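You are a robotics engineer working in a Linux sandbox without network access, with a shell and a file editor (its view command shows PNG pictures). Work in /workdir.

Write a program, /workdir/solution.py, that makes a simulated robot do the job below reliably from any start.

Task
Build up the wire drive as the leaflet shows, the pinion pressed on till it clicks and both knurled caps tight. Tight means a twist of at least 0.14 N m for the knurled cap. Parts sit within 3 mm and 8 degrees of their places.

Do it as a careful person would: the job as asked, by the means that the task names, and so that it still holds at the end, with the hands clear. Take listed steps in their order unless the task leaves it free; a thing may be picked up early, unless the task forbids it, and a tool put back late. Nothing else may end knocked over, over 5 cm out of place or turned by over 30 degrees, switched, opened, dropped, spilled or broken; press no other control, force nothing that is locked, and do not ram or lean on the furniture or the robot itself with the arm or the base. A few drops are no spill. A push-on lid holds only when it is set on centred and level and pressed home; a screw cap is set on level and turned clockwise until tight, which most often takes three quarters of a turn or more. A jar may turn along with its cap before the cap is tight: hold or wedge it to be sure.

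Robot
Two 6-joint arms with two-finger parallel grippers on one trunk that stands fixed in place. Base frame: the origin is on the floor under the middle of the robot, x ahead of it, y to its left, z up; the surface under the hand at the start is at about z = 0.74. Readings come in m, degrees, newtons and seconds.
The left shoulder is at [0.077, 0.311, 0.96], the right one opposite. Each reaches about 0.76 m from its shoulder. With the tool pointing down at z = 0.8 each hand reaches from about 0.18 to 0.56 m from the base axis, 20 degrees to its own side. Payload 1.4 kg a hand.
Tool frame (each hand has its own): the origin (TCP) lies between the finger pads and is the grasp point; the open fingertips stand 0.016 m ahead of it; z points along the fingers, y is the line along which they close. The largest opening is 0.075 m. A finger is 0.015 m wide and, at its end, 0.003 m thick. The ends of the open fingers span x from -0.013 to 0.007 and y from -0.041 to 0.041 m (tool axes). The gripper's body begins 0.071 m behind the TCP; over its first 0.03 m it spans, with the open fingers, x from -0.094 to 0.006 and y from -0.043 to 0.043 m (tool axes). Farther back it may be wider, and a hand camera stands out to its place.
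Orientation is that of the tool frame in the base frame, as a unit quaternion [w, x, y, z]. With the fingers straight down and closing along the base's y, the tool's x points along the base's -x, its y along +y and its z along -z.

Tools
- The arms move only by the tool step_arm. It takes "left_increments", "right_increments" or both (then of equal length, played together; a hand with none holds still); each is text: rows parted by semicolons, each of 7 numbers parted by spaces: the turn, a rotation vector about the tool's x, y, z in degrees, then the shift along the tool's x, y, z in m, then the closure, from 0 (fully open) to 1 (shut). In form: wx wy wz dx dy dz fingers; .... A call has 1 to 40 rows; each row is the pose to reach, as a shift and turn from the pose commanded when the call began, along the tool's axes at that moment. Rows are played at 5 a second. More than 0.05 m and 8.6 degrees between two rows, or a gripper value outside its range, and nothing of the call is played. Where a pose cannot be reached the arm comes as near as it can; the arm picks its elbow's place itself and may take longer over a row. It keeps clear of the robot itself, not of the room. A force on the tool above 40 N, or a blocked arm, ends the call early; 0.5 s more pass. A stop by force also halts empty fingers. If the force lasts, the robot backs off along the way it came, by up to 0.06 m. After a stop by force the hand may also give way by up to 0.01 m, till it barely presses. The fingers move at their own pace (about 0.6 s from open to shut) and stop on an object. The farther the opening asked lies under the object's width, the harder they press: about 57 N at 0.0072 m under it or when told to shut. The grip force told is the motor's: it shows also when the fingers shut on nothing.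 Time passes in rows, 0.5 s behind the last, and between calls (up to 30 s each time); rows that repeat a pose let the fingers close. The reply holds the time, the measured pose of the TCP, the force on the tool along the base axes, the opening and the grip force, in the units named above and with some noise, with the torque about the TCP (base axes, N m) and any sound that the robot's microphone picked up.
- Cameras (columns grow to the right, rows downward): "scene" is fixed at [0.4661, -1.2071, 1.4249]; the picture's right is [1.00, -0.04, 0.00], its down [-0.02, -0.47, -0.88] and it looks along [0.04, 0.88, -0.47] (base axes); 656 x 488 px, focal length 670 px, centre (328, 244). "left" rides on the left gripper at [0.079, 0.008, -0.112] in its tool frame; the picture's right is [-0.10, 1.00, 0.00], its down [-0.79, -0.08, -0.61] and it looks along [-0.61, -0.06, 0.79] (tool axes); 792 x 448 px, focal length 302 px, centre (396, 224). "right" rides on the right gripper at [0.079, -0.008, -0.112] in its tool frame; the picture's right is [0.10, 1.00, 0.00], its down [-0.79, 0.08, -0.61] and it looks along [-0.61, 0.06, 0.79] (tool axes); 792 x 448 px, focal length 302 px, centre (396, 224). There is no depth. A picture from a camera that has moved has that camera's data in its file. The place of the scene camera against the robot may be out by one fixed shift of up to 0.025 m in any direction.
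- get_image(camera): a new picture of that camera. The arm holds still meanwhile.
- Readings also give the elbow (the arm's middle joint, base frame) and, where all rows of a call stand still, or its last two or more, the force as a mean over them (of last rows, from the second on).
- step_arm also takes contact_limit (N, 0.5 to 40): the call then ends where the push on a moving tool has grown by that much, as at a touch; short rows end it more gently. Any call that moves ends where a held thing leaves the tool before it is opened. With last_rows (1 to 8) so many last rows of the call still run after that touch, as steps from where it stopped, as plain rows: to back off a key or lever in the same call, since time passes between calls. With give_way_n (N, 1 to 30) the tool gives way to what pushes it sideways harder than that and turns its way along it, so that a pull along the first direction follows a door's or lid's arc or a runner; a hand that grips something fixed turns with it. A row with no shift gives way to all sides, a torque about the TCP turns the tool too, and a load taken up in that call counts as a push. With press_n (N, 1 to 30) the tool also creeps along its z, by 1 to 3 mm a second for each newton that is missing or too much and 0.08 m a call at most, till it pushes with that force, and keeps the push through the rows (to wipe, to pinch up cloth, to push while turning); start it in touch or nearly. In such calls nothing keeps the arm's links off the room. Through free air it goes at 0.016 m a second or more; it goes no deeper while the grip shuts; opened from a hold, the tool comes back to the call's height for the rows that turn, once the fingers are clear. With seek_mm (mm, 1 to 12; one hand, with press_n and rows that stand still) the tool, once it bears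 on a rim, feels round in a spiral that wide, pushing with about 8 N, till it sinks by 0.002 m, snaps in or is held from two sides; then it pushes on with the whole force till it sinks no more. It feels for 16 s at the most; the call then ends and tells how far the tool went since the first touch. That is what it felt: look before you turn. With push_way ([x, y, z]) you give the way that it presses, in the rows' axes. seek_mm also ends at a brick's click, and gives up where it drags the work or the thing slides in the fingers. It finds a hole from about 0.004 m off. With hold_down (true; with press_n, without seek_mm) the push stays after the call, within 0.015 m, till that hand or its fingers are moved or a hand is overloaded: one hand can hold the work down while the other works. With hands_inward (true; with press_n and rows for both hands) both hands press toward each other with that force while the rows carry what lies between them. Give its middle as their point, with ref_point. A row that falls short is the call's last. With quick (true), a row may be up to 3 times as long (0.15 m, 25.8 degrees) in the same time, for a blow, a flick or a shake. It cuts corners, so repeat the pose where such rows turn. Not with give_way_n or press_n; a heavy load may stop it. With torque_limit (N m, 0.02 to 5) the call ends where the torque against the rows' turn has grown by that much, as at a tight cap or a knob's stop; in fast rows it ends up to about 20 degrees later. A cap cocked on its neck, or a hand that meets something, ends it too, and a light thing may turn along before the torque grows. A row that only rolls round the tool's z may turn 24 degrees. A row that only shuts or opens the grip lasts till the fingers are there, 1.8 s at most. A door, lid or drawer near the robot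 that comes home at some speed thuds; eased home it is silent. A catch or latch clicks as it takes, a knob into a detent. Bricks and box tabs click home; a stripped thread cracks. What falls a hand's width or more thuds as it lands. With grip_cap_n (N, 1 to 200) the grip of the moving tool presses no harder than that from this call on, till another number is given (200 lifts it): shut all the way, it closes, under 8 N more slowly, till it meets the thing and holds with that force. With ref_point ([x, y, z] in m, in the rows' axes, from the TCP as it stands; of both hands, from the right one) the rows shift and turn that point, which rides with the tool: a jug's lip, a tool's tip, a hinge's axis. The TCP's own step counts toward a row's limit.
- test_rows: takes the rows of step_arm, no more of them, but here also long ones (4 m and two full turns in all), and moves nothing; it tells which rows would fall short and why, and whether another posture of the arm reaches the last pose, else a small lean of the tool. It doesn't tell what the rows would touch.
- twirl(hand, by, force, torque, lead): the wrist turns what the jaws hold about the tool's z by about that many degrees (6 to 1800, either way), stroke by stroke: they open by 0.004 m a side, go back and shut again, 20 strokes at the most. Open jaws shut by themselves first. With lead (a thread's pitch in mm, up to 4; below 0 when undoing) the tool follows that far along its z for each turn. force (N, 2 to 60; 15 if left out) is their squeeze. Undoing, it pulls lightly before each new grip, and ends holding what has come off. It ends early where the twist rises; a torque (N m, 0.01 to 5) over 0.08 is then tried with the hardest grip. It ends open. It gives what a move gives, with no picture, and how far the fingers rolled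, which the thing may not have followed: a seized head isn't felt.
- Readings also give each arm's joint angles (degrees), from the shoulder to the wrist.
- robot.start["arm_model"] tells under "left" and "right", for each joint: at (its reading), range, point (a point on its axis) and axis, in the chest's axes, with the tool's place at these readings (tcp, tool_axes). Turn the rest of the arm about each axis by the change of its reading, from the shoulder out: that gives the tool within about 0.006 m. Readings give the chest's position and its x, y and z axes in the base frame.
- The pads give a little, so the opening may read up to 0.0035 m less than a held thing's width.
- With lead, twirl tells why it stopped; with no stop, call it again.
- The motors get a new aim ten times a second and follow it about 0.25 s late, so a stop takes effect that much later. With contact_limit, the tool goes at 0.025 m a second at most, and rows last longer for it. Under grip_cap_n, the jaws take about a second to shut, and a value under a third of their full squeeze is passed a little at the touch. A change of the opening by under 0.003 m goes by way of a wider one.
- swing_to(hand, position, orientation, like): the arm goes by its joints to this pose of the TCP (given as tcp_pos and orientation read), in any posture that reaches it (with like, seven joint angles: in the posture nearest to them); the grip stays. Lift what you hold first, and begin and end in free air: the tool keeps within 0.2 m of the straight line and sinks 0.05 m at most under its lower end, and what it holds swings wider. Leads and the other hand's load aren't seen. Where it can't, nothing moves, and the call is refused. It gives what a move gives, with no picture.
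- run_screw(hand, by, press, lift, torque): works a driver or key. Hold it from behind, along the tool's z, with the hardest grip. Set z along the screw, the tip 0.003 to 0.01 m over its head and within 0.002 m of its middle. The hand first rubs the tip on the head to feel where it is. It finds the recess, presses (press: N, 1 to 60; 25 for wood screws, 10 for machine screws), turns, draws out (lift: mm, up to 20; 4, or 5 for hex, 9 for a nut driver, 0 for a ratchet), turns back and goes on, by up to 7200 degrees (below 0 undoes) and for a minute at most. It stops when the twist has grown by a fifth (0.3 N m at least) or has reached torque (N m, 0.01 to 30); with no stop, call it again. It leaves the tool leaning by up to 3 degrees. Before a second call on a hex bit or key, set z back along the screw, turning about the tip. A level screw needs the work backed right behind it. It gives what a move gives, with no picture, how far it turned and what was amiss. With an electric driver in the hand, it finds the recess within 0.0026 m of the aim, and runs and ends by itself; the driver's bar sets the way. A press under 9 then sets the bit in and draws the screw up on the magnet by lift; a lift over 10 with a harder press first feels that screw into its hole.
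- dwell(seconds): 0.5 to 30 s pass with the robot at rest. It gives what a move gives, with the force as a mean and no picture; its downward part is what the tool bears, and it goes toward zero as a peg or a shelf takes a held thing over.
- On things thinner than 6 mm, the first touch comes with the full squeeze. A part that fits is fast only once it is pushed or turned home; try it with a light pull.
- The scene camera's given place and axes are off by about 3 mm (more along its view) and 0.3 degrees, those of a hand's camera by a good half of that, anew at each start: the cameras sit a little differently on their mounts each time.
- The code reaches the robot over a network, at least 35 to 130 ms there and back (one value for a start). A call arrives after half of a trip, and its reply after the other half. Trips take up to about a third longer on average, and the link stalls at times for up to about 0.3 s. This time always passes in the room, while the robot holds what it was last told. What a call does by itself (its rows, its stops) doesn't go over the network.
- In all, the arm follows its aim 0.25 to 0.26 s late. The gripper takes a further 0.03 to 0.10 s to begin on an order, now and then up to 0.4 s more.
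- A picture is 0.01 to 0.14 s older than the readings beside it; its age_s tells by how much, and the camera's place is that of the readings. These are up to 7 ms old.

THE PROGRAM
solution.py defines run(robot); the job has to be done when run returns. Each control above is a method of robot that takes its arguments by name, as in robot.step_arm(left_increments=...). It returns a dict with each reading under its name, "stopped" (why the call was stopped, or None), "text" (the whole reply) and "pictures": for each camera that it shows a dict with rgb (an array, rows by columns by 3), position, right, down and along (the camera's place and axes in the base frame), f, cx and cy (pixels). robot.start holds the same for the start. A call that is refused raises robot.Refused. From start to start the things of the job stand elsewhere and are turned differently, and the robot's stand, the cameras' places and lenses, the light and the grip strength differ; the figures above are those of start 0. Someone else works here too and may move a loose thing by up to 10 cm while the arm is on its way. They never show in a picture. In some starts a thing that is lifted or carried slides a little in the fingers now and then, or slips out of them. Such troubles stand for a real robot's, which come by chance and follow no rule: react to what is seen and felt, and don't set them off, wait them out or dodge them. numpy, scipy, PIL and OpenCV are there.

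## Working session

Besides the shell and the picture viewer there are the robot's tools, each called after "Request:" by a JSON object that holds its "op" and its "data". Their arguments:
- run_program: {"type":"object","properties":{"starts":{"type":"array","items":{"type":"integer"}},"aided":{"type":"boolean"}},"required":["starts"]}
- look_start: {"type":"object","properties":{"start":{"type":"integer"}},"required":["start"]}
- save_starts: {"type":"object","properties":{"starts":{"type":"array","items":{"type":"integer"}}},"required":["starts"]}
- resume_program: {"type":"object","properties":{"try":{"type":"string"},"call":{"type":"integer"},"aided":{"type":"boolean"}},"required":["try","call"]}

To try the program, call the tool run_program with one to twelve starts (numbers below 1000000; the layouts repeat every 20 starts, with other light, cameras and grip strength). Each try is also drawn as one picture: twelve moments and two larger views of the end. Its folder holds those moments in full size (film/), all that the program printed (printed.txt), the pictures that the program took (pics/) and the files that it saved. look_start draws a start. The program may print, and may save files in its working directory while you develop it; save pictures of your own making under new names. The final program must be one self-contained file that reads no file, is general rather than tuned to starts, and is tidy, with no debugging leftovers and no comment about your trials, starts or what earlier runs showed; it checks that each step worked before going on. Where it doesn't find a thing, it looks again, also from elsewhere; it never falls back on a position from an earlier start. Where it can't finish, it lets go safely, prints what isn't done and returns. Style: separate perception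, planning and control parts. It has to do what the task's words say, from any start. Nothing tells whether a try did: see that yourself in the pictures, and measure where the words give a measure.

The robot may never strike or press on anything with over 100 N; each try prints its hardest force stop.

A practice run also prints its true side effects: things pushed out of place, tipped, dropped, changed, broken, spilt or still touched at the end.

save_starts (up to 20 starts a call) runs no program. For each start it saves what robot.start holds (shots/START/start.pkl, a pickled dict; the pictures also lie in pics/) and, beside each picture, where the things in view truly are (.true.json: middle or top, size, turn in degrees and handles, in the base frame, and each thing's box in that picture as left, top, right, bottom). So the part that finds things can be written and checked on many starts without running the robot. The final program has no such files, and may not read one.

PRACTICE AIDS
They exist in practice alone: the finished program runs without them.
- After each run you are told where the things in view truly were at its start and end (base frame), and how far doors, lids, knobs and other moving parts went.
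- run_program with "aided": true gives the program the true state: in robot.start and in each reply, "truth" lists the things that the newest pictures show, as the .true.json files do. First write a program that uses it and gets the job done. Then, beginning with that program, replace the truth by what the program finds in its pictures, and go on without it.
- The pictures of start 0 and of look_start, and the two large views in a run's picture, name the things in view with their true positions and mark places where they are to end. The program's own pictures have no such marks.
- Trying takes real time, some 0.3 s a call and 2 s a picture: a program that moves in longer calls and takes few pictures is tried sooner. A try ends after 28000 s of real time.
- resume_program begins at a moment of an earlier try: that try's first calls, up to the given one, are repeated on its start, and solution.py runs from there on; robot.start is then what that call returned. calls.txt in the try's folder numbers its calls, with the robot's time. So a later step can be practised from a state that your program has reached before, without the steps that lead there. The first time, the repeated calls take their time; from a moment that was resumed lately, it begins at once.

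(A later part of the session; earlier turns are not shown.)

```bash
cd /workdir && ls && wc -l src/*.py && cat build.py && cat exp_drops.py
```

```text
__pycache__
_all.py
_res.py
arm_fit.py
ba0.py
base.py
build.py
crop.py
dev.py
dev2.py
devlog.py
drops.pkl
drops.py
dv.py
e1.py
e2.py
ed.py
exp_cap.py
exp_cap2.py
exp_drag.py
exp_drag2.py
exp_drop.py
exp_drops.py
exp_fric.py
exp_seek.py
exp_survey.py
exp_swing.py
find_test.out
find_test.py
fing_fit.py
fr.py
hdata.pkl
hdata.py
intr.py
kd.pkl
kin.py
kinfit.py
kinfit2.py
kv.py
lay.py
layouts.pkl
lg.sh
miss.py
mont.py
ortho.py
part_fit.py
parts_view.py
pfit.py
pics
plate.pkl
plate2.pkl
plate2.py
plate_fit.py
res.py
runs
sdata.py
shots
show.py
sk.py
solution.py
src
src_v1
src_v2
src_v3
src_v4
st0.pkl
st0a.pkl
st1.pkl
st1a.pkl
start0
sv.py
t1.py
t10.py
t11.py
t12.py
t13.py
t14.py
t15.py
t16.py
t17.py
t18.py
t19.py
t2.py
t20.py
t21.py
t22.py
t23.py
t24.py
t25.py
t26.py
t27.py
t28.py
t29.py
t3.py
t30.py
t31.py
t32.py
t33.py
t34.py
t3a.out
t3b.out
t4.py
t5.py
t6.py
t7.py
t8.py
t9.py
ts.py
v
   128 src/a_geometry.py
   182 src/b_shape.py
   230 src/c_models.py
   215 src/d_fit.py
   129 src/e_find.py
   164 src/e_stray.py
   156 src/f_chain.py
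   351 src/g_plan.py
   242 src/h_hand.py
   174 src/i_look.py
   227 src/j_work.py
   108 src/k_job.py
  2306 total
import glob,sys
src=''.join(open(f).read() for f in sorted(glob.glob('/workdir/src/*.py')))
if 'final' in sys.argv: src=''.join(l for l in src.splitlines(True) if not l.rstrip().endswith('#D'))
else:
    src+='\n'+open('/workdir/devlog.py').read()
    for a in sys.argv[1:]: src+='\n'+open(a).read()
compile(src,'s','exec');open('/workdir/solution.py','w').write(src)
import random
_rnd=[None];_plan={};_travel=Rig.travel;_install=Job.install;_cur=[None]
def _inst(job,kind,seat):
    if _rnd[0] is None:
        st=job.rig.hands['left'].robot.start;_rnd[0]=random.Random(int(np.asarray(st['pictures']['left']['rgb']).sum())+SALT)
        pool=[i for i,(k,_) in enumerate(STEPS) if any(n in k.name for n in NAMES)]
        for i in _rnd[0].sample(pool,min(NDROP,len(pool))): _plan[i]=_rnd[0].uniform(LOW,1)
        log('DROPPLAN',_plan)
    _cur[0]=next(i for i,(k,p) in enumerate(STEPS) if k is kind and np.allclose(np.array(p)*MM,seat[:3,3]))
    return _install(job,kind,seat)
Job.install=_inst
def _trav(rig,hand,goal):
    if hand.load and _cur[0] in _plan:
        share=_plan.pop(_cur[0]);play=hand.play
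        def cut(readings,**o):
            hand.play=play
            n=min(1+int(share*(len(readings)-3)),len(readings)-2);closure=[1]*n+[np.clip(1-(hand.hold.width+8*MM)/FULL_OPENING,0,1)]*2
            path=[hand.command]+readings[:n+2]
            steps=[step_between(hand.command,r) for r in path[1:]]
            rows=";".join(" ".join(f"{v:.5f}" for v in (*np.degrees(s[3:]),*s[:3],c)) for s,c in zip(steps,closure))
            kind=hand.load.kind;hand.load=None;hand.opening=hand.hold.width+8*MM
            log('DROPAT',kind.name,'row',n,'of',len(readings),mm(apply(inverse(rig.calibration.housing),path[n+1][:3,3])),clock())
            hand.send(hand.robot.step_arm,path,**{hand.side+'_increments':rows})
            hand.set_opening(0.0);hand.is_anchored=False
            raise Trouble("forced slip")
        hand.play=cut
    return _travel(rig,hand,goal)
Rig.travel=_trav
SALT=0;NDROP=4;NAMES=['']
def _work(self):
    undone=[];self.persist(self.surveyor.survey)
    for kind,position in STEPS:
        try: self.persist(self.complete,kind,pose(np.array(position)*MM))
        except Trouble as t: undone.append(f'{kind.name} ({t})')
    self.persist(self.rig.park);return undone
Job.work=_work;Job.MOST_ATTEMPTS=7
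NDROP=5;LOW=0.3
```

```bash
cd /workdir && cat src/k_job.py
```

```text
# ----------------------------------------------------------------------------
# The job: survey the bench, then fetch and fit each part in the leaflet's order
# ----------------------------------------------------------------------------

class Job:
    MOST_ATTEMPTS, MOST_MOVES = 10, 5
    RELAY_COST = 15

    def __init__(self, robot):
        self.rig = Rig(robot)
        self.scene, self.planner = self.rig.scene, self.rig.planner
        self.surveyor = Surveyor(self.rig)
        self.fitter = Fitter(self.rig, self.surveyor)

    def plan(self, kind, seat):
        """A part, and the cheapest move that brings it to the seat or else to a handier place, if any does.
        A stray part goes first."""
        parts = [part for part in self.scene.loose_of(kind) if part.is_stray] or self.scene.loose_of(kind)
        plans = [(np.inf, max(parts, key=lambda part: part.score), None)]
        for part in parts:
            terrain = self.rig.terrain(part)
            takings = self.planner.ends(kind, part.frame, part.rise, terrain, usual_grips(kind))
            settings = self.planner.ends(kind, seat, kind.entry + HOVER, terrain, usual_grips(kind))
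            move = self.planner.direct(takings, settings)
            if move:
                plans.append((move.cost, part, move))
            if not move or (move.cost > 2 * self.RELAY_COST and not kind.rest):
                if part.is_stray:
                    takings = self.planner.ends(kind, part.frame, part.rise, terrain, all_grips(kind))
                move = self.planner.relay(kind, takings, settings, terrain)
                if move:
                    plans.append((move.cost + self.RELAY_COST, part, move))
        return min(plans, key=lambda plan: plan[0])[1:]

    def install(self, kind, seat):
        """Fetches a part and fits it, by way of places on the bench if need be."""
        for _ in range(self.MOST_MOVES):
            if len(self.scene.loose_of(kind)) < self.scene.unfitted(kind):
                self.surveyor.search(kind)
            if not self.scene.loose_of(kind):
                raise NotFound("the part was not found")
            part, move = self.plan(kind, seat)
            if not move:
                self.fitter.draw_out(part)
                continue
            hand = self.rig.hands[move.side]
            log('STEP', kind.name, move.side, 'hold', (kind.holds + kind.spare_holds).index(move.grip.hold), move.grip.yaw, move.grip.tilt, 'leans', round(lean_of(move.source)), round(lean_of(move.target)), 'yaws', round(yaw_of(move.source)), round(yaw_of(move.target)), 'from', mm(move.source[:3, 3]), 'to', mm(move.target[:3, 3]), 'cost', round(move.cost), clock()) #D
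            self.fitter.approach(part, move)
            self.fitter.pick(part, move)
            if np.allclose(move.target[:3, 3], seat[:3, 3]):
                return self.fitter.fit(hand, move.target)
            self.fitter.put_down(hand, move.target)
        raise Trouble("the part cannot be brought to its seat")

    def fitted_at(self, seat):
        return next((part for part in self.scene.fitted if distance_between(part.frame, seat)[0] < 7 * MM), None)

    def complete(self, kind, seat):
        """Does one step of the leaflet, or what is left of it."""
        if not self.fitted_at(seat):
            self.install(kind, seat)
        if kind is CAP:
            self.fitter.tighten(self.fitted_at(seat), seat)

    def free_hand(self):
        """After a trouble: puts back what the hand still holds, or lets go and draws back."""
        hand = self.rig.active
        if hand and hand.load:
            hand.line(raised(hand.tool, 30 * MM), pace=5 * MM, contact_limit=25)
            self.fitter.put_down(hand, hand.load.frame)
        elif hand and not hand.opening:
            hand.set_opening(hand.gap + 8 * MM)
            self.fitter.withdraw(hand)

    def persist(self, action, *arguments):
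        """Tries an action till it works; raises the last trouble if it never does."""
        attempts = 0
        while True:
            try:
                self.free_hand()
                return action(*arguments)
            except Trouble as trouble:
                log('TROUBLE', trouble, clock()) #D
                attempts += trouble.weight
                if attempts >= self.MOST_ATTEMPTS:
                    raise

    def work(self):
        """Does the job, and returns a line on each thing that is not done."""
        steps, undone = list(STEPS), []
        try:
            self.persist(self.surveyor.survey)
            while steps:
                kind, position = steps[0]
                self.persist(self.complete, kind, pose(np.array(position) * MM))
                steps.pop(0)
        except Trouble as trouble:
            undone.append(f"to fit: {', '.join(kind.name for kind, _ in steps)} ({trouble})")
        try:
            self.persist(self.rig.park)
        except Trouble as trouble:
            undone.append(f"to clear the hands ({trouble})")
        return undone


def run(robot):
    for line in Job(robot).work():
        print("Not done:", line)
```

```bash
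cd /workdir && cat src/g_plan.py
```

```text
# ----------------------------------------------------------------------------
# Planning: what stands where, grips that suit both ends of a part's way,
# and paths around things. All poses are in the housing's frame.
# ----------------------------------------------------------------------------

PAD, FINGERTIP = np.array([0, 0, 11.5 * MM]), np.array([0, 0, 15.5 * MM])
TILTS = (-30, -20, -10, 0, 8, 14, 20, 25, 30, 35, 40, 44, 50, 55)
LEAST_PLAY, STROKE_PLAY = 5 * MM, 14 * MM
RELAY_AREA = np.array([(-0.14, -0.34), (0.05, 0.42)])


class Scene:
    """What is believed to stand where."""

    def __init__(self):
        self.loose, self.fitted, self.holders = [], [], {}

    def loose_of(self, kind):
        return [part for part in self.loose if part.kind is kind]

    def unfitted(self, kind):
        return sum(step[0] is kind for step in STEPS) - sum(part.kind is kind for part in self.fitted)

    def fixtures(self, without=None):
        """The housing, first, with what is fitted to it, as (shape, pose)."""
        return [(HOUSING, np.eye(4))] + [(part.kind.shape, part.frame) for part in self.fitted if part is not without]

    def things(self, without=None):
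        holders = [(HOLDER, frame) for frame in self.holders.values()]
        loose = [(part.kind.shape, part.frame) for part in self.loose if part is not without]
        return self.fixtures(without) + holders + loose

    def landmark(self):
        """The housing as one shape with the round parts on it, which sit most exactly; and all other things."""
        shape, others = Shape().join(HOUSING), self.things()[1 + len(self.fitted):]
        for part in self.fitted:
            if part.kind.is_round:
                shape.join(part.kind.shape, part.frame[:3, 3], 0.5)
            else:
                others.append((part.kind.shape, part.frame))
        return shape.done(20), others

    def add(self, part):
        self.loose.append(part)
        if part.kind.rest and not part.is_stray:
            self.holders[part.kind] = part.frame

    def admit(self, new):
        """Takes in a sighting, unless it is faint or a better one stands against it."""
        kind = new.kind
        if new.score < 0.2 or any(kind.shape.meets(new.frame, *fixture) for fixture in self.fixtures()):
            return
        known = next((part for part in self.loose if part.is_like(new)), None)
        if known:
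            if new.score / new.distance > known.score / max(known.distance, 0.2):
                known.frame, known.distance = new.frame, new.distance
            known.score = max(known.score, new.score)
            self.loose.remove(known)
            self.add(known)
        else:
            rivals = [part for part in self.loose if part.meets(new) or new.meets(part)]
            kin = [part for part in self.loose_of(kind) if part not in rivals]
            if len(kin) >= self.unfitted(kind) and new.score < 0.45:
                rivals.append(min(kin, key=lambda part: part.score))
            if any(part.score >= new.score for part in rivals):
                return
            log('  new', kind.name, '%.2f' % new.score, mm(new.frame[:3, 3]), round(yaw_of(new.frame)), [part.kind.name for part in rivals]) #D
            self.loose = [part for part in self.loose if part not in rivals]
            self.add(new)


class Terrain:
    """The heights of things on a millimetre grid, widened by several margins."""

    MARGINS = (1, 2, 3, 4, 6, 10, 15)
    CORNER = WORK_AREA[0]

    def __init__(self, things):
        heights = np.full(np.round((WORK_AREA[1] - self.CORNER) / MM).astype(int), BENCH, np.float32)
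        for shape, frame in things:
            for planes, _, _, corners in shape.solids:
                cells = (apply(frame, corners)[:, :2] - self.CORNER) / MM
                low, high = (np.clip(edge, 0, heights.shape).astype(int) for edge in (cells.min(0), cells.max(0) + 1))
                normals = planes[:, :3] @ frame[:3, :3].T
                places = (np.moveaxis(np.mgrid[low[0]:high[0], low[1]:high[1]], 0, -1) + 0.5) * MM + self.CORNER
                rises = np.where(np.abs(normals[:, 2]) < 1e-4, 1e-4, normals[:, 2])
                levels = (normals @ frame[:3, 3] - planes[:, 3] - places @ normals[:, :2].T) / rises
                top, bottom = levels[..., rises > 0].min(-1), levels[..., rises < 0].max(-1)
                patch = heights[low[0]:high[0], low[1]:high[1]]
                patch[...] = np.where(top > bottom, np.maximum(patch, top), patch)
        self.things, self.maps, self.highest = things, [], heights.max()
        for growth in np.diff((0,) + self.MARGINS):
            span = np.arange(-growth, growth + 1)
            reach = growth + (0.5 if len(self.maps) % 2 else 0.2)
            heights = cv2.dilate(heights, np.uint8(np.hypot(span, span[:, None]) <= reach))
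            self.maps.append(heights)

    def gap(self, points):
        """Roughly how far the points keep from the things themselves, under overhangs too."""
        return min(shape.gap(apply(inverse(frame), points)) for shape, frame in self.things)

    def clearance(self, frames, cloud, above=np.inf):
        """The widest margin that the cloud keeps at each pose, in m; 0 if none.
        Upward it need keep no more than `above`."""
        points = np.float32(frames[:, None, :3, 3]) + np.float32(cloud) @ np.float32(frames[:, :3, :3]).transpose(0, 2, 1)
        owner, index = np.nonzero(points[..., 2] < self.highest + self.MARGINS[-1] * MM)
        points = points[owner, index]
        cells = np.clip(((points[:, :2] - self.CORNER) / MM).astype(int), 0, np.array(self.maps[0].shape) - 1)
        result, heights = np.full(len(frames), self.MARGINS[-1] * MM), points[:, 2]
        for level in reversed(range(len(self.MARGINS))):
            near = heights < self.maps[level][cells[:, 0], cells[:, 1]] + min(self.MARGINS[level] * MM, above)
            owner, cells, heights = owner[near], cells[near], heights[near]
            result[owner] = self.MARGINS[level - 1] * MM if level else 0.0
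        return result


class Grip:
    """A hold with the hand's yaw, tilt and roll, and so the tool's pose in the part's frame."""

    def __init__(self, hold, yaw, tilt, roll=0):
        self.hold, self.yaw, self.tilt = hold, yaw, tilt
        rotation = turn((np.radians(roll), 0, 0)) @ tool_rotation(yaw, tilt)
        self.tool = pose(hold.middle - rotation @ PAD, rotation)
        self.slant = 180 - lean_of(self.tool)

    def keeps_clear(self, shape):
        """Whether the hand comes in and shuts without meeting the rest of the part."""
        wide, narrow = (hand_cloud(self.hold.width + play) for play in (self.hold.play, 2.5 * MM))
        ways_in = [wide + np.array([x, 0, -12]) * MM for x in (-4, 4)]
        return shape.gap(apply(self.tool, np.vstack([wide, narrow] + ways_in))) > 0.5 * MM

    def leaning(self, angle):
        """The part's pose when it leans by this angle, so that the hand slants that much less."""
        return pose(rotation=turn(np.radians(angle) * unit(np.cross(UP, self.tool[:3, 2]))))


@functools.lru_cache(None)
def usual_grips(kind):
    return [Grip(hold, yaw, tilt) for hold in kind.holds for yaw in hold.yaws for tilt in TILTS]


@functools.lru_cache(None)
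def all_grips(kind):
    return [Grip(hold, *angles) for hold in kind.holds + kind.spare_holds
            for angles in itertools.product(hold.yaws, range(-180, 180, 5), hold.rolls)]


class Move:
    """One hand takes a part with a grip, as if it stood at `source`, and brings it to `target`."""

    def __init__(self, side, grip, source, target, cost):
        self.side, self.grip, self.source, self.target, self.cost = side, grip, source, target, cost


def backed_off(tools, distance):
    """Tool poses drawn back, half along the vertical and half along their fingers."""
    result = np.array(tools)
    result[..., :3, 3] += distance * unit(UP - result[..., :3, 2])
    return result


def spun(kind, frame, step=10):
    """The poses in which a part looks as it does in this one."""
    return np.array([frame @ level_pose((0, 0, 0), spin) for spin in (range(0, 360, step) if kind.is_round else [0])])


class Planner:
    def __init__(self, calibration):
        self.calibration = calibration

    def postures(self, side, tools):
        """The postures for these tool poses, and the room each leaves: below 0 if out of reach."""
        angles, reached = self.calibration.readings_for(side, tools)
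        return angles, np.where(reached, self.calibration.chains[side].room(angles), -99.0)

    def strain(self, side, tools, rise):
        """What it costs to work at each pose and to rise from it; infinite if out of reach."""
        costs = np.full(len(tools), np.inf)
        slant = np.degrees(np.arccos(np.clip(-tools[:, 2, 2], -1, 1)))
        hopeful = np.flatnonzero(slant < 65)
        if len(hopeful):
            angles, room = self.postures(side, tools[hopeful])
            good = room >= 2
            hopeful, angles, room = hopeful[good], angles[good], room[good]
        if len(hopeful):
            room = np.minimum(room, self.postures(side, tools[hopeful] + pose(UP * rise) - np.eye(4))[1])
            wrist = np.degrees(np.abs(angles[:, 4:] - (np.pi / 2, 0))) @ (0.05, 0.02)
            costs[hopeful] = np.where(room < 2, np.inf, 0.8 * np.maximum(12 - room, 0) + wrist)
        return costs + 0.1 * slant + 0.3 * np.maximum(slant - 35, 0)

    @staticmethod
    def crowding(tools, opening, terrain):
        """What it costs to come so near to things; infinite if the hand would touch one."""
        cloud = hand_cloud(opening)
        body = cloud[:, 2] < -25 * MM
        free = terrain.clearance(tools, cloud[body]) - 2 * MM
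        for back in (0, 12 * MM, 25 * MM):
            free = np.minimum(free, terrain.clearance(backed_off(tools, back), cloud[~body], 0.8 * MM))
        return np.where(free < 0.5 * MM, np.inf, 3.0 * np.maximum(4 - free / MM, 0))

    def costs(self, side, frames, grips, rise, terrain, play=LEAST_PLAY):
        """The cost of each grip at each pose of a part, as an array of grips by poses."""
        tools = (frames[None] @ np.array([grip.tool for grip in grips])[:, None]).reshape(-1, 4, 4)
        costs = self.strain(side, tools, rise)
        for hold in {grip.hold for grip in grips}:
            chosen = np.repeat([grip.hold is hold for grip in grips], len(frames)) & np.isfinite(costs)
            costs[chosen] += hold.cost / 2 + self.crowding(tools[chosen], hold.width + min(hold.play, play), terrain)
        return costs.reshape(len(grips), len(frames))

    def opening(self, tool, hold, terrain):
        """How wide to open: so that the fingers keep as far from the part as from its neighbours."""
        for play in np.arange(hold.play, LEAST_PLAY, -2 * MM):
            cloud = hand_cloud(hold.width + play)
            if terrain.clearance(tool[None], cloud[cloud[:, 2] > -45 * MM], 0.0)[0] >= min(play / 2, 3 * MM):
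                return hold.width + play
        return hold.width + min(hold.play, LEAST_PLAY)

    def ends(self, kind, frame, rise, terrain, grips):
        """For each hand and grip that suits a part at this pose: the cost, and the pose as spun for it."""
        frames, ends = spun(kind, frame), {}
        for side in self.calibration.chains:
            for grip, costs in zip(grips, self.costs(side, frames, grips, rise, terrain)):
                if np.isfinite(costs.min()):
                    ends[side, grip] = costs.min(), frames[costs.argmin()]
        return ends

    @staticmethod
    def direct(takings, settings):
        """The cheapest move between two ends, or None."""
        moves = [Move(*key, takings[key][1], settings[key][1], takings[key][0] + settings[key][0])
                 for key in takings if key in settings]
        return min(moves, key=lambda move: move.cost, default=None)

    def shortlist(self, kind, ends):
        """Yields for each hand the few best of these grips, with their costs and poses."""
        for side in self.calibration.chains:
            grips = sorted((grip for hand, grip in ends if hand == side),
                           key=lambda grip: ends[side, grip][0] + 1.5 * max(grip.slant - 45, 0))
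            usable = (grip for grip in grips if grip in usual_grips(kind) or grip.keeps_clear(kind.shape))
            for grip in itertools.islice(usable, 4):
                yield (side, grip, *ends[side, grip])

    def relay(self, kind, takings, settings, terrain):
        """The move to a free spot on the bench that makes for the cheapest way on, or None.
        A fallen part that the hand cannot turn upright at once is let go leaning as little as may be,
        and so that it can be gripped again with the hand slanting the other way."""
        room = grid(np.array([(-0.02, -0.02), (0.021, 0.021)]), 0.005, 0.02)
        spots = [spot for spot in grid(RELAY_AREA, 0.06, BENCH) if terrain.clearance(pose(spot)[None], room)[0] > 0.01]
        places = np.array([level_pose(spot, yaw) for spot in spots for yaw in range(0, 360, 20)])

        def costs_at(side, grip, lean=0.0, height=0.0):
            frames = places @ kind.resting_on(grip.leaning(lean), height)
            cramped = terrain.clearance(frames, kind.shape.cloud, -1 * MM) < 11 * MM
            return frames, np.where(cramped, np.inf, self.costs(side, frames, [grip], HOVER, terrain)[0])

        onward, moves = np.full(len(places), 70.0), []
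        for side, grip, cost, _ in self.shortlist(kind, settings):
            onward = np.minimum(onward, cost + costs_at(side, grip)[1])
        if kind.is_round:
            onward = np.repeat(onward.reshape(len(spots), -1).min(1), len(places) // len(spots))
        for side, grip, cost, source in self.shortlist(kind, takings):
            for lean in np.unique(np.maximum(grip.slant - np.r_[0, 15, 30:56:5], 0).round()):
                frames, costs = costs_at(side, grip, lean)
                if np.isfinite(costs.min()):
                    costs += cost + 20 * np.linalg.norm(frames[:, :3, 3] - source[:3, 3], axis=1)
                    regrip = np.minimum(costs_at(side, grip, grip.slant + 42, 40 * MM)[1], 60)
                    costs += 80 + 2 * lean + regrip if lean else onward
                    moves.append(Move(side, grip, source, frames[costs.argmin()], costs.min()))
                    break
        return min((move for move in moves if np.isfinite(move.cost)), key=lambda move: move.cost, default=None)

    def hook(self, part, terrain):
        """How to draw out a part that no grip suits: the hand, the tool's pose with its shut fingers
        laid flat over the part's far upper edge, and the pull; or None."""
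        body = apply(part.frame, part.kind.shape.cloud)
        crown = body[body[:, 2] > body[:, 2].max() - 2 * MM]
        middle, shares, hooks = np.r_[crown[:, :2].mean(0), body[:, 2].max()], np.linspace(0, 1, 5), []
        pulls = {way: turn_z(way) @ (-60 * MM, 0, 0) for way in range(-120, 121, 4)}
        gaps = {way: np.array([terrain.gap(body + share * pull) for share in shares]) for way, pull in pulls.items()}
        for heading, veer, offset in itertools.product(range(-100, 101, 4), (-20, 0, 20), (-5 * MM, 0, 5 * MM)):
            pull, gap = pulls[heading + veer], gaps[heading + veer]
            if gap.min() < min(gap[0] - 1.5 * MM, 4 * MM):
                continue
            ahead, aside, _ = ((crown - middle) @ turn_z(heading)).T
            tip = middle + turn_z(heading) @ (ahead[np.abs(aside) < 7 * MM].max(initial=0) + 9 * MM, offset, 0)
            rotations = [tool_rotation(heading, tilt) @ turn_z(roll) for tilt in (45, 52, 58, 63) for roll in (-90, 90)]
            tools = np.array([pose(tip + share * pull - r @ FINGERTIP, r) for r in rotations for share in shares])
            crowding = np.maximum(4 - terrain.clearance(tools, hand_cloud(0.0), 0.8 * MM) / MM, 0)
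            awkwardness = 0.1 * abs(veer) + (0.4 * abs(offset) - np.minimum(gap, 30 * MM).mean()) / MM
            for side in self.calibration.chains:
                costs = self.strain(side, tools, HOVER) + np.where(crowding < 3.5, 6 * crowding, np.inf)
                for tool, way in zip(tools[::len(shares)], costs.reshape(len(rotations), -1)):
                    hooks.append((way.mean() + awkwardness, side, tool, pull))
        return min((hook for hook in hooks if np.isfinite(hook[0])), key=lambda hook: hook[0], default=[None])[1:]

    def stroke(self, cap, terrain):
        """The longest clockwise turn of a cap about its axis: the hand, the tool's pose at the start,
        and the angle; or None. The elbow stays well bent, since a stretched arm wanders."""
        frames = np.array([cap @ level_pose((0, 0, 0), -spin) for spin in range(0, 720, 6)])
        grips, strokes = usual_grips(CAP), []
        for side in self.calibration.chains:
            for grip, costs in zip(grips, np.tile(self.costs(side, frames[:60], grips, HOVER, terrain, STROKE_PLAY), 2)):
                postures = self.postures(side, frames @ grip.tool)[0]
                good = np.r_[np.abs(np.diff(postures, axis=0)).max(1) < 0.2, False] & (costs < 12)
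                good &= postures[:, Chain.ELBOW] > np.radians(50)
                for first in np.flatnonzero(good[:60]):
                    count = min(np.argmin(good[first:]), 26)
                    if count > 6:
                        cost = costs[first:first + count].mean() - count
                        strokes.append((cost, side, frames[first] @ grip.tool, 6 * (count - 1)))
        return min(strokes, key=lambda stroke: stroke[0])[1:] if strokes else None

    def lifted(self, side, tool, height):
        """The posture with the tool raised, and drawn toward the shoulder if its reach calls for it."""
        shoulder = apply(inverse(self.calibration.housing), self.calibration.chains[side].shoulder)
        inward = unit((shoulder - tool[:3, 3]) * (1, 1, 0))
        angles, room = self.postures(side, [shifted(tool, UP * height + inward * pull) for pull in np.arange(0, 0.15, 0.01)])
        return angles[np.argmax(room >= 0)] if np.any(room >= 0) else None

    def route(self, side, angles, goal, cloud, terrain):
        """Postures that lead to the goal, clear of the terrain and no higher than need be; or None."""
        (last,), (room,) = self.postures(side, [goal])
        if room < -6:
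            return None
        ends = np.array([self.calibration.tools(side, angles), goal])
        snug = terrain.clearance(ends, cloud)

        def is_clear(first, second):
            steps = np.linspace(first, second, 2 + int(np.degrees(np.abs(second - first).max()) / 1.5))
            tools = self.calibration.tools(side, steps)
            away = np.linalg.norm(tools[:, None, :3, 3] - ends[:, :3, 3], axis=2)
            needed = np.minimum((snug - 2.5 * MM + 0.12 * away).min(1), 14 * MM)
            return np.all(terrain.clearance(tools, cloud) >= needed)

        def ways_up(tool, posture):
            """For each height, a posture that can be reached straight up or else veering to a side."""
            yield 0.0, posture
            for rise in (0.02, 0.045, 0.08, 0.12, 0.17, 0.23):
                for veer in np.vstack([np.zeros(3), Shape.spokes(UP, 8) * 0.35 * rise]):
                    via = self.lifted(side, shifted(tool, veer), rise)
                    if via is not None and is_clear(posture, via):
                        yield rise, via
                        break

        firsts, seconds = dict(ways_up(ends[0], angles)), dict(ways_up(goal, last))
        for up, down in sorted(itertools.product(firsts, seconds), key=sum):
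            if is_clear(firsts[up], seconds[down]):
                return np.array([firsts[up], seconds[down], last])
        return None
```

```bash
cd /workdir && cat src/j_work.py src/i_look.py
```

```text
# ----------------------------------------------------------------------------
# Control: picking parts up, setting them down and fitting them
# ----------------------------------------------------------------------------

class Fitter:
    LOOK_DISTANCE = 45 * MM
    # Where to aim, in mm from a seat, at each try to get a part onto it.
    AIMS = ((0, 0), (0, 0), (-1.3, 0), (1.3, 0), (0, 1.3), (0, -1.3), (-2.5, 0), (2.5, 0))
    # The squeezes in N to run a cap down, to tighten it and to carry a part.
    LIGHT_GRIP, FIRM_GRIP, FULL_GRIP = 18, 40, 200
    # The twists in N m, with the joints' friction, that end a stroke and that a tight cap must stand.
    STROKE_TWIST, TIGHT_TWIST = 0.22, 0.34

    def __init__(self, rig, surveyor):
        self.rig, self.surveyor, self.scene, self.planner = rig, surveyor, rig.scene, rig.planner

    def approach(self, part, move):
        """Brings the hand to where it sees the part closely, and looks."""
        hand, tool = self.rig.hands[move.side], move.source @ move.grip.tool
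        hand.opening = self.planner.opening(tool, move.grip.hold, self.rig.terrain(part))
        self.rig.travel(hand, backed_off(tool, self.LOOK_DISTANCE))
        self.surveyor.locate(hand, part, 5, look_around=not part.is_stray)
        source = part.kind.spun_like(part.frame, move.source)
        if np.isinf(self.planner.costs(move.side, source[None], [move.grip], part.rise, self.rig.terrain(part))):
            raise Trouble("the grip does not suit the part as it lies")

    def pick(self, part, move):
        hand, hold = self.rig.hands[move.side], move.grip.hold

        def source():
            return part.kind.spun_like(part.frame, move.source)

        hand.opening = self.planner.opening(source() @ move.grip.tool, hold, self.rig.terrain(part))
        hand.line(backed_off(source() @ move.grip.tool, 22 * MM))
        self.surveyor.locate(hand, part, 2)
        target = source() @ move.grip.tool
        if not (hand.reach(backed_off(target, 14 * MM), target, pace=4 * MM, onward=True, contact_limit=15)
                and hand.grasp(hold.width, self.FULL_GRIP)):
            self.scene.loose.remove(part)
            self.withdraw(hand)
            raise Trouble("the fingers missed the part")
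        self.scene.loose.remove(part)
        part.frame = source()
        hand.load, hand.hold, hand.held = part, hold, inverse(hand.tool) @ part.frame
        hand.held[1, 3] = inverse(move.grip.tool)[1, 3]
        self.surveyor.measure_load(hand, lifted=False)
        lifted = raised(hand.tool, part.rise)
        if not hand.line(lifted, pace=5 * MM, contact_limit=25) and distance_between(hand.tool, lifted)[0] > 9 * MM:
            self.scene.loose.append(self.release(hand))
            raise Trouble("the part does not come free")

    def draw_out(self, part):
        """Slides a part along the bench with the shut fingers, to where it may be gripped."""
        hook = self.planner.hook(part, self.rig.terrain(part))
        if not hook:
            self.scene.loose.remove(part)
            raise Trouble("no grip suits the part")
        side, tool, pull = hook
        log('HOOK', part.kind.name, side, mm(part.frame[:3, 3]), mm(pull), clock()) #D
        hand = self.rig.hands[side]
        hand.opening = 1 * MM
        self.rig.travel(hand, shifted(raised(tool, 25 * MM), pull / 2))
        self.surveyor.observe(hand)
        hand.line(raised(tool, 12 * MM), pace=4 * MM)
        self.surveyor.observe(hand)
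        pressed = raised(tool, -6 * MM)
        hand.line(pressed, shifted(pressed, pull), pace=2.5 * MM, contact_limit=20)
        part.frame, part.score = shifted(part.frame, (hand.tool - tool)[:3, 3] * (0.85, 0.85, 0)), 0.25
        if part.is_stray:
            self.scene.loose.remove(part)
        hand.line(raised(hand.tool, 25 * MM), pace=4 * MM)

    def withdraw(self, hand):
        hand.line(backed_off(hand.tool, 8 * MM), backed_off(hand.tool, 32 * MM), pace=6 * MM)

    def release(self, hand):
        """Lets go of the load and draws back. Returns the part, with the pose it was left in."""
        hand.relax()
        part, hand.load = hand.load, None
        part.frame = hand.tool @ hand.held
        hand.set_opening(self.planner.opening(hand.tool, hand.hold, self.rig.terrain()))
        self.withdraw(hand)
        return part

    def put_down(self, hand, frame):
        """Sets the load down on the bench, or a guide in its holder. A stray part has to be looked for
        anew, since it may topple."""
        kind = hand.load.kind
        stays = kind.is_laid_out(frame) and not hand.load.is_stray
        if stays and kind.rest:
            self.lower(hand, frame)
        else:
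            self.rig.travel(hand, raised(frame, HOVER) @ inverse(hand.held))
            self.surveyor.measure_load(hand)
            hand.correction = np.eye(4)
            hand.carry(raised(frame, 5 * MM), raised(frame, -3 * MM), pace=3 * MM, contact_limit=12)
        part = self.release(hand)
        part.frame = slid_to(frame, part.frame)
        if stays:
            self.scene.loose.append(part)

    def align(self, hand, aim):
        """Brings the load to just over its pin or slot."""
        entry = hand.load.kind.entry
        for _ in range(2):
            hand.carry(raised(aim, entry + 9 * MM), raised(aim, entry + 4.5 * MM), pace=3 * MM)
            self.surveyor.measure_load(hand)
            if lean_of(hand.load_frame) < 2:
                break
        for height in (4, 3.3, 2.6):
            log('  aligned', mmd(aim, hand.load_frame)) #D
            if np.linalg.norm((hand.load_frame - aim)[:2, 3]) < 0.8 * MM:
                break
            hand.carry(raised(aim, entry + height * MM), onward=True)

    def lower(self, hand, seat):
        """Gets the load down its pin or into its slot, trying around the place if it lands on a rim.
        A pinion or a cap is only set on."""
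        kind = hand.load.kind
        self.rig.travel(hand, raised(seat, kind.entry + HOVER) @ inverse(hand.held))
        self.surveyor.measure_load(hand)
        for offset in self.AIMS:
            aim = shifted(seat, np.r_[offset, 0] * MM)
            self.align(hand, aim)
            hand.carry(raised(aim, kind.entry - (4 if kind is CAP else 5.5) * MM), pace=2 * MM, onward=True, contact_limit=14)
            self.surveyor.measure_load(hand)
            log('  entered', mmd(seat, hand.load_frame)) #D
            if kind is CAP:
                if hand.has_load_at(raised(seat, THREAD_LENGTH)):
                    return
            elif (hand.load_frame - seat)[2, 3] < kind.entry - 2.5 * MM:
                if kind is PINION:
                    return
                hand.carry(raised(seat, -2 * MM), pace=3 * MM, contact_limit=15)
                log('  down', mmd(seat, hand.load_frame)) #D
                if (hand.load_frame - seat)[2, 3] < 3.5 * MM:
                    return
            hand.line(raised(hand.tool, 6 * MM), pace=3 * MM)
        raise Trouble("the part does not go onto its seat")

    def press_home(self, hand, seat):
        """Presses harder step by step till the load clicks."""
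        for depth in (2, 5, 8, 11, 14):
            hand.carry(raised(seat, -depth * MM), pace=2 * MM, contact_limit=30)
            if hand.heard("snap", "click"):
                return
        raise Trouble("the pinion did not click home")

    def fit(self, hand, seat):
        kind = hand.load.kind
        self.lower(hand, seat @ level_pose((0, 0, 0), 3 * kind.swing))
        if kind is PINION:
            self.press_home(hand, seat)
        if kind.swing:
            hand.carry(raised(seat, 0.5 * MM) @ level_pose((0, 0, 0), -kind.swing), turn_pace=1.5)
        part = self.release(hand)
        part.frame = raised(seat, THREAD_LENGTH * (kind is CAP))
        if kind is not PINION:
            self.confirm(hand, part)
        self.scene.fitted.append(part)

    def confirm(self, hand, part, leeway=(0.0, 0.0)):
        """Looks, and if need be looks again from farther back, whether a part sits where it should,
        within this leeway in height; returns its pose. If it does not, it counts as loose again."""
        for again in (False, True):
            if again:
                with contextlib.suppress(NoPath):
                    self.rig.travel(hand, backed_off(hand.tool, 25 * MM))
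            fit = self.surveyor.inspect(hand, part, part.frame)
            allowed = raised(part.frame, np.clip((fit.frame - part.frame)[2, 3], *leeway))
            length, angle = distance_between(allowed, part.kind.spun_like(fit.frame, allowed))
            if fit.score > 0.4 and length < 2.5 * MM and angle < 5:
                return allowed
        if fit.score > 0.4:
            part.frame = fit.frame
            self.scene.loose.append(part)
        raise Trouble("the part does not sit right")

    def tighten(self, cap, seat):
        """Screws a cap down, stroke by stroke, till it stands a firm twist."""
        stroke = self.planner.stroke(seat, self.rig.terrain(cap))
        if not stroke:
            raise Trouble("no grip suits the cap")
        side, start, sweep = stroke
        log('STROKE', side, sweep, clock()) #D
        hand, width = self.rig.hands[side], CAP.holds[0].width
        hand.opening = width + STROKE_PLAY
        self.rig.travel(hand, backed_off(raised(start, THREAD_LENGTH), 25 * MM))
        self.scene.fitted.remove(cap)
        cap.frame = self.confirm(hand, cap, (seat - cap.frame)[2, 3] + np.array([0, THREAD_LENGTH]))
        self.scene.fitted.append(cap)
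        height = (cap.frame - seat)[2, 3]

        def arc(angle):
            now = -yaw_of(hand.tool @ inverse(start))
            angles = np.linspace(now, angle, 2 + int(abs(angle - now) / 6))[1:]
            return [turned_about(raised(start, height - 0.5 * MM), seat[:3, 3], turn_z(-a)) for a in angles]

        def stands_twist():
            for angle in range(18, min(sweep, 70), 6):
                hand.line(*arc(angle), turn_pace=3)
                if hand.torque[2] > self.TIGHT_TWIST:
                    return True
            return False

        resists = is_tight = False
        for count in range(int(1.3 * 360 * THREAD_LENGTH / THREAD_PITCH / sweep) + 3):
            hand.anchor()
            back = arc(0)
            guard = {} if count else {"contact_limit": 15}
            if not (hand.reach(*back, back[-1], back[-1], closely=False, pace=4 * MM, turn_pace=7, **guard)
                    and hand.grasp(width, self.FIRM_GRIP if resists else self.LIGHT_GRIP)):
                break
            if resists:
                is_tight, resists = stands_twist(), False
            else:
                resists = not hand.line(*arc(sweep), turn_pace=7, torque_limit=self.STROKE_TWIST)
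                height = max(0.0, height - THREAD_PITCH * sweep / 360)
            hand.set_opening(width + STROKE_PLAY)
            if is_tight:
                break
        self.withdraw(hand)
        cap.frame = raised(seat, height)
        if not is_tight or distance_between(seat, self.surveyor.inspect(hand, cap, cap.frame).frame)[0] > 2.5 * MM:
            raise Trouble("the cap is not tight")


# ----------------------------------------------------------------------------
# Perception: looking with the hands' cameras, and keeping the scene up to date
# ----------------------------------------------------------------------------

class Surveyor:
    # Poses of the left hand in the base frame: position, yaw and tilt.
    LOOKOUTS = [((0.36, 0.10, 0.99), -15, 5), ((0.42, 0.01, 0.89), -35, 30), ((0.53, 0.13, 0.93), -70, 18),
                ((0.50, 0.24, 0.96), 0, 22), ((0.36, 0.29, 0.98), 0, 0), ((0.52, 0.33, 0.87), -25, 35),
                ((0.575, 0.14, 0.85), -80, 40)]
    MIDLINE = -0.05
    # A direction in the camera's axes that leads well past the fingers.
    SIGHT_LINE = unit((0, -0.3, 1))

    def __init__(self, rig):
        self.rig, self.scene, self.calibration = rig, rig.scene, rig.calibration

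    def observe(self, hand):
        """Takes a picture, and refines the calibration and the hand's pose by the housing in it."""
        picture, hand.correction = hand.photograph(), np.eye(4)
        landmark, others = self.scene.landmark()
        view = hand.view_of(picture, others + hand.burden())
        if self.calibration.sightings:
            fit = search_shape(view, landmark, [np.eye(4)], 4 * self.calibration.doubt(hand.side, hand.angles), 4)
        else:
            fit = find_housing(view)
        log('  housing %.2f %d' % (fit.score, fit.count), mmd(np.eye(4), fit.frame)) #D
        if fit.score > 0.55 and fit.count > 60:
            seen = inverse(hand.tool) @ fit.frame
            self.calibration.add(hand.side, hand.angles, seen, fit.covariance)
            hand.correction = inverse(hand.tool @ seen)
        keep(hand, picture, self.scene) #D
        return picture

    def look_round(self, hand):
        """Yields a picture from each lookout that the hand can get to."""
        hand.opening = FULL_OPENING
        for lookout in self.LOOKOUTS:
            with contextlib.suppress(NoPath):
                self.rig.travel(hand, self.rig.station(hand, *lookout, self.MIDLINE))
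                yield self.observe(hand)

    def survey(self):
        """Lets each hand look over its half of the bench."""
        for hand in self.rig.hands.values():
            pictures = [(picture, hand.angles) for picture in self.look_round(hand)]
            for picture, angles in pictures if self.calibration.sightings else ():
                self.take_stock(hand, picture, self.calibration.tools(hand.side, angles))
        if not self.calibration.sightings:
            raise Trouble("the housing was not found")
        for part in self.scene.loose: log('have', part.kind.name, '%.2f' % part.score, mm(part.frame[:3, 3]), round(yaw_of(part.frame)), truly(part.kind, part.frame)) #D

    def close_ups(self, place, distance, without=None):
        """Yields up to three views of a place from different sides, from so far away or else from farther."""
        terrain, around, options = self.rig.terrain(), place + Shape.spokes(UP, 8) * 15 * MM, []
        rotations = [tool_rotation(yaw, tilt) for yaw in range(-120, 121, 20) for tilt in (-25, -10, 5, 20, 35)]
        for hand, extra in itertools.product(self.rig.hands.values(), (0.0, 0.04, 0.09)):
            sighted = apply(hand.mount, (distance + extra) * self.SIGHT_LINE)
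            tools = np.array([pose(place - r @ sighted, r) for r in rotations])
            costs = self.rig.planner.strain(hand.side, tools, 0.0) + 12 * (hand is not self.rig.active) + 300 * extra
            free = np.isfinite(costs) & (terrain.clearance(tools, hand_cloud(FULL_OPENING)) > 12 * MM)
            for tool, cost in zip(tools[free], costs[free]):
                eye = (tool @ hand.mount)[:3, 3]
                hidden = [shape.hides(apply(inverse(frame), eye), apply(inverse(frame), around))
                          for shape, frame in self.scene.things(without)]
                options.append((cost + 50 * np.any(hidden, axis=0).mean(), hand, tool, unit(eye - place)))
        sides = []
        for _, hand, tool, side in sorted(options, key=lambda option: option[0]):
            if len(sides) < 3 and all(side @ other < np.cos(np.radians(30)) for other in sides):
                hand.opening = FULL_OPENING
                with contextlib.suppress(NoPath):
                    self.rig.travel(hand, tool)
                    sides.append(side)
                    yield hand.view_of(self.observe(hand), self.scene.things(without))

    def sweep(self):
        """Yields views of the place under the working hand, and then of the whole bench."""
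        place = apply(self.rig.active.tool, FINGERTIP) * (1, 1, 0)
        yield from self.close_ups(place + UP * (10 * MM + BENCH * (HOUSING.gap(place[None]) > 0)), 0.27)
        for hand in sorted(self.rig.hands.values(), key=lambda hand: hand is not self.rig.active):
            for picture in self.look_round(hand):
                yield hand.view_of(picture, self.scene.things())

    def search(self, kind):
        """Looks for a missing part, however it may lie, and enters it in the scene."""
        misleading = []

        def suspect(points):
            return np.all(np.linalg.norm(points[:, None] - np.reshape(misleading, (-1, 3)), axis=2) > 25 * MM, axis=1)

        for view in self.sweep():
            for part in StrayFinder(view, kind).find(suspect)[:1]:
                if self.examine(part):
                    return
                misleading.append(part.middle)

    def examine(self, part):
        """Looks closely at what may be a missing part. If it is, enters it in the scene and says so."""
        self.scene.loose.append(part)
        try:
            finders = [StrayFinder(view, part.kind) for view in self.close_ups(part.middle, 0.19, part)]
        finally:
            self.scene.loose.remove(part)

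        def near(points):
            return np.linalg.norm(points - part.middle, axis=1) < 25 * MM + part.kind.shape.size

        fits = [joint_fit(finders, guess.frame) for finder in finders for guess in finder.find(near)[:2]]
        frame, merit = max(fits, key=lambda fit: fit[1], default=(None, 0))
        log('EXAMINE', part.kind.name, mm(part.middle), len(finders), [round(m) for _, m in fits], *([mm(apply(frame, part.kind.shape.middle)), 'lean %.1f' % lean_of(frame), truly_any(part.kind, frame)] if fits else []), clock()) #D
        is_there = merit > 12 * max(len(finders), 2)
        if is_there:
            self.scene.add(Part(part.kind, part.kind.settled(part.kind.right_way_up(frame))))
        return is_there

    def take_stock(self, hand, picture, tool=None, area=WORK_AREA):
        """Enters the loose parts that a picture shows in the scene, and strikes out those that are gone."""
        palette = Palette(hand.view_of(picture, self.scene.fixtures(), tool))
        sightings = []
        for part in list(self.scene.loose):
            if hand.view_of(picture, self.scene.things(part), tool).shows_well(part.kind.shape, part.frame):
                sightings.append(sight_part(palette, part.kind, [part.frame]))
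                if sightings[-1].score < 0.07:
                    log('  gone', part.kind.name, mm(part.frame[:3, 3]), '%.2f' % sightings[-1].score) #D
                    self.scene.loose.remove(part)
        for kind in filter(self.scene.unfitted, dict(STEPS)):
            for guesses in palette.guesses(kind, area, 4):
                if not any(sure.score > 0.55 and sure.meets(Part(kind, guesses[0])) for sure in sightings):
                    sightings.append(sight_part(palette, kind, guesses))
        for sighting in sorted(sightings, key=lambda sighting: -sighting.score):
            self.scene.admit(sighting)

    def locate(self, hand, part, reach, look_around=False):
        """Measures a loose part's pose from close by; it is within `reach` mm and degrees of where it was."""
        picture = self.observe(hand)
        hand.correction = np.eye(4)
        if look_around:
            self.take_stock(hand, picture, area=part.middle[:2] + np.array([[-0.16], [0.16]]))
            if part not in self.scene.loose:
                raise Trouble("the part is no longer where it was")
        view = hand.view_of(picture, self.scene.things(part))
        prior = part.frame
        fit = search_shape(view, part.kind.shape, [prior], resting_doubt(prior, reach))
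        log('  locate %.2f %d' % (fit.score, fit.count), mmd(prior, fit.frame), truly(part.kind, fit.frame)) #D
        if fit.score < 0.4:
            self.scene.loose.remove(part)
            raise Trouble("the part is no longer where it was")
        part.frame = slid_to(prior, fit.frame)
        hand.correction = part.frame @ inverse(fit.frame)

    def measure_load(self, hand, lifted=True):
        """Finds how the load sits in the fingers. Their closing may have pushed it; once lifted,
        it may have slid, or even turned."""
        view = hand.view_of(self.observe(hand), self.scene.things())
        shape, prior = hand.load.kind.shape, hand.load_frame
        pinch = inverse(pose(PAD)) @ hand.held
        fit = fit_shape([view], shape, prior, carried(spread(0.6, (0.5, 0.7, 0.7)), pinch), blurs=(2, 1.2, 0.8))
        slips = [carried(spread((3, 0.7, 3), turns), pinch) for turns in (1, (1, 8, 3))]
        line = '  held %d %.2f %s' % (fit.count, fit.score, mmd(prior, fit.frame)) #D
        for doubt in slips if lifted else [resting_doubt(prior, 3)]:
            other = search_shape(view, shape, [prior], doubt)
            line += ' %.2f %s' % (other.score, mmd(prior, other.frame) + ' SLID' if other.beats(fit, 0.05) else '') #D
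            fit = other if other.beats(fit, 0.05) else fit
        log(line, truly(hand.load.kind, fit.frame)) #D
        hand.held = inverse(hand.tool) @ fit.frame

    def inspect(self, hand, part, frame):
        """The fit of a part that should sit at this pose."""
        view, shape = hand.view_of(self.observe(hand), self.scene.things(part)), part.kind.shape
        near = fit_shape([view], shape, frame, spread(1, (0.7, 0.7, 3)))
        far = search_shape(view, shape, [frame], spread(4, 6))
        log('  inspect %.2f %.2f %d' % (near.score, far.score, near.count), mmd(frame, near.frame), mmd(frame, far.frame), truly(part.kind, frame)) #D
        return far if far.beats(near, 0.15) else near
```

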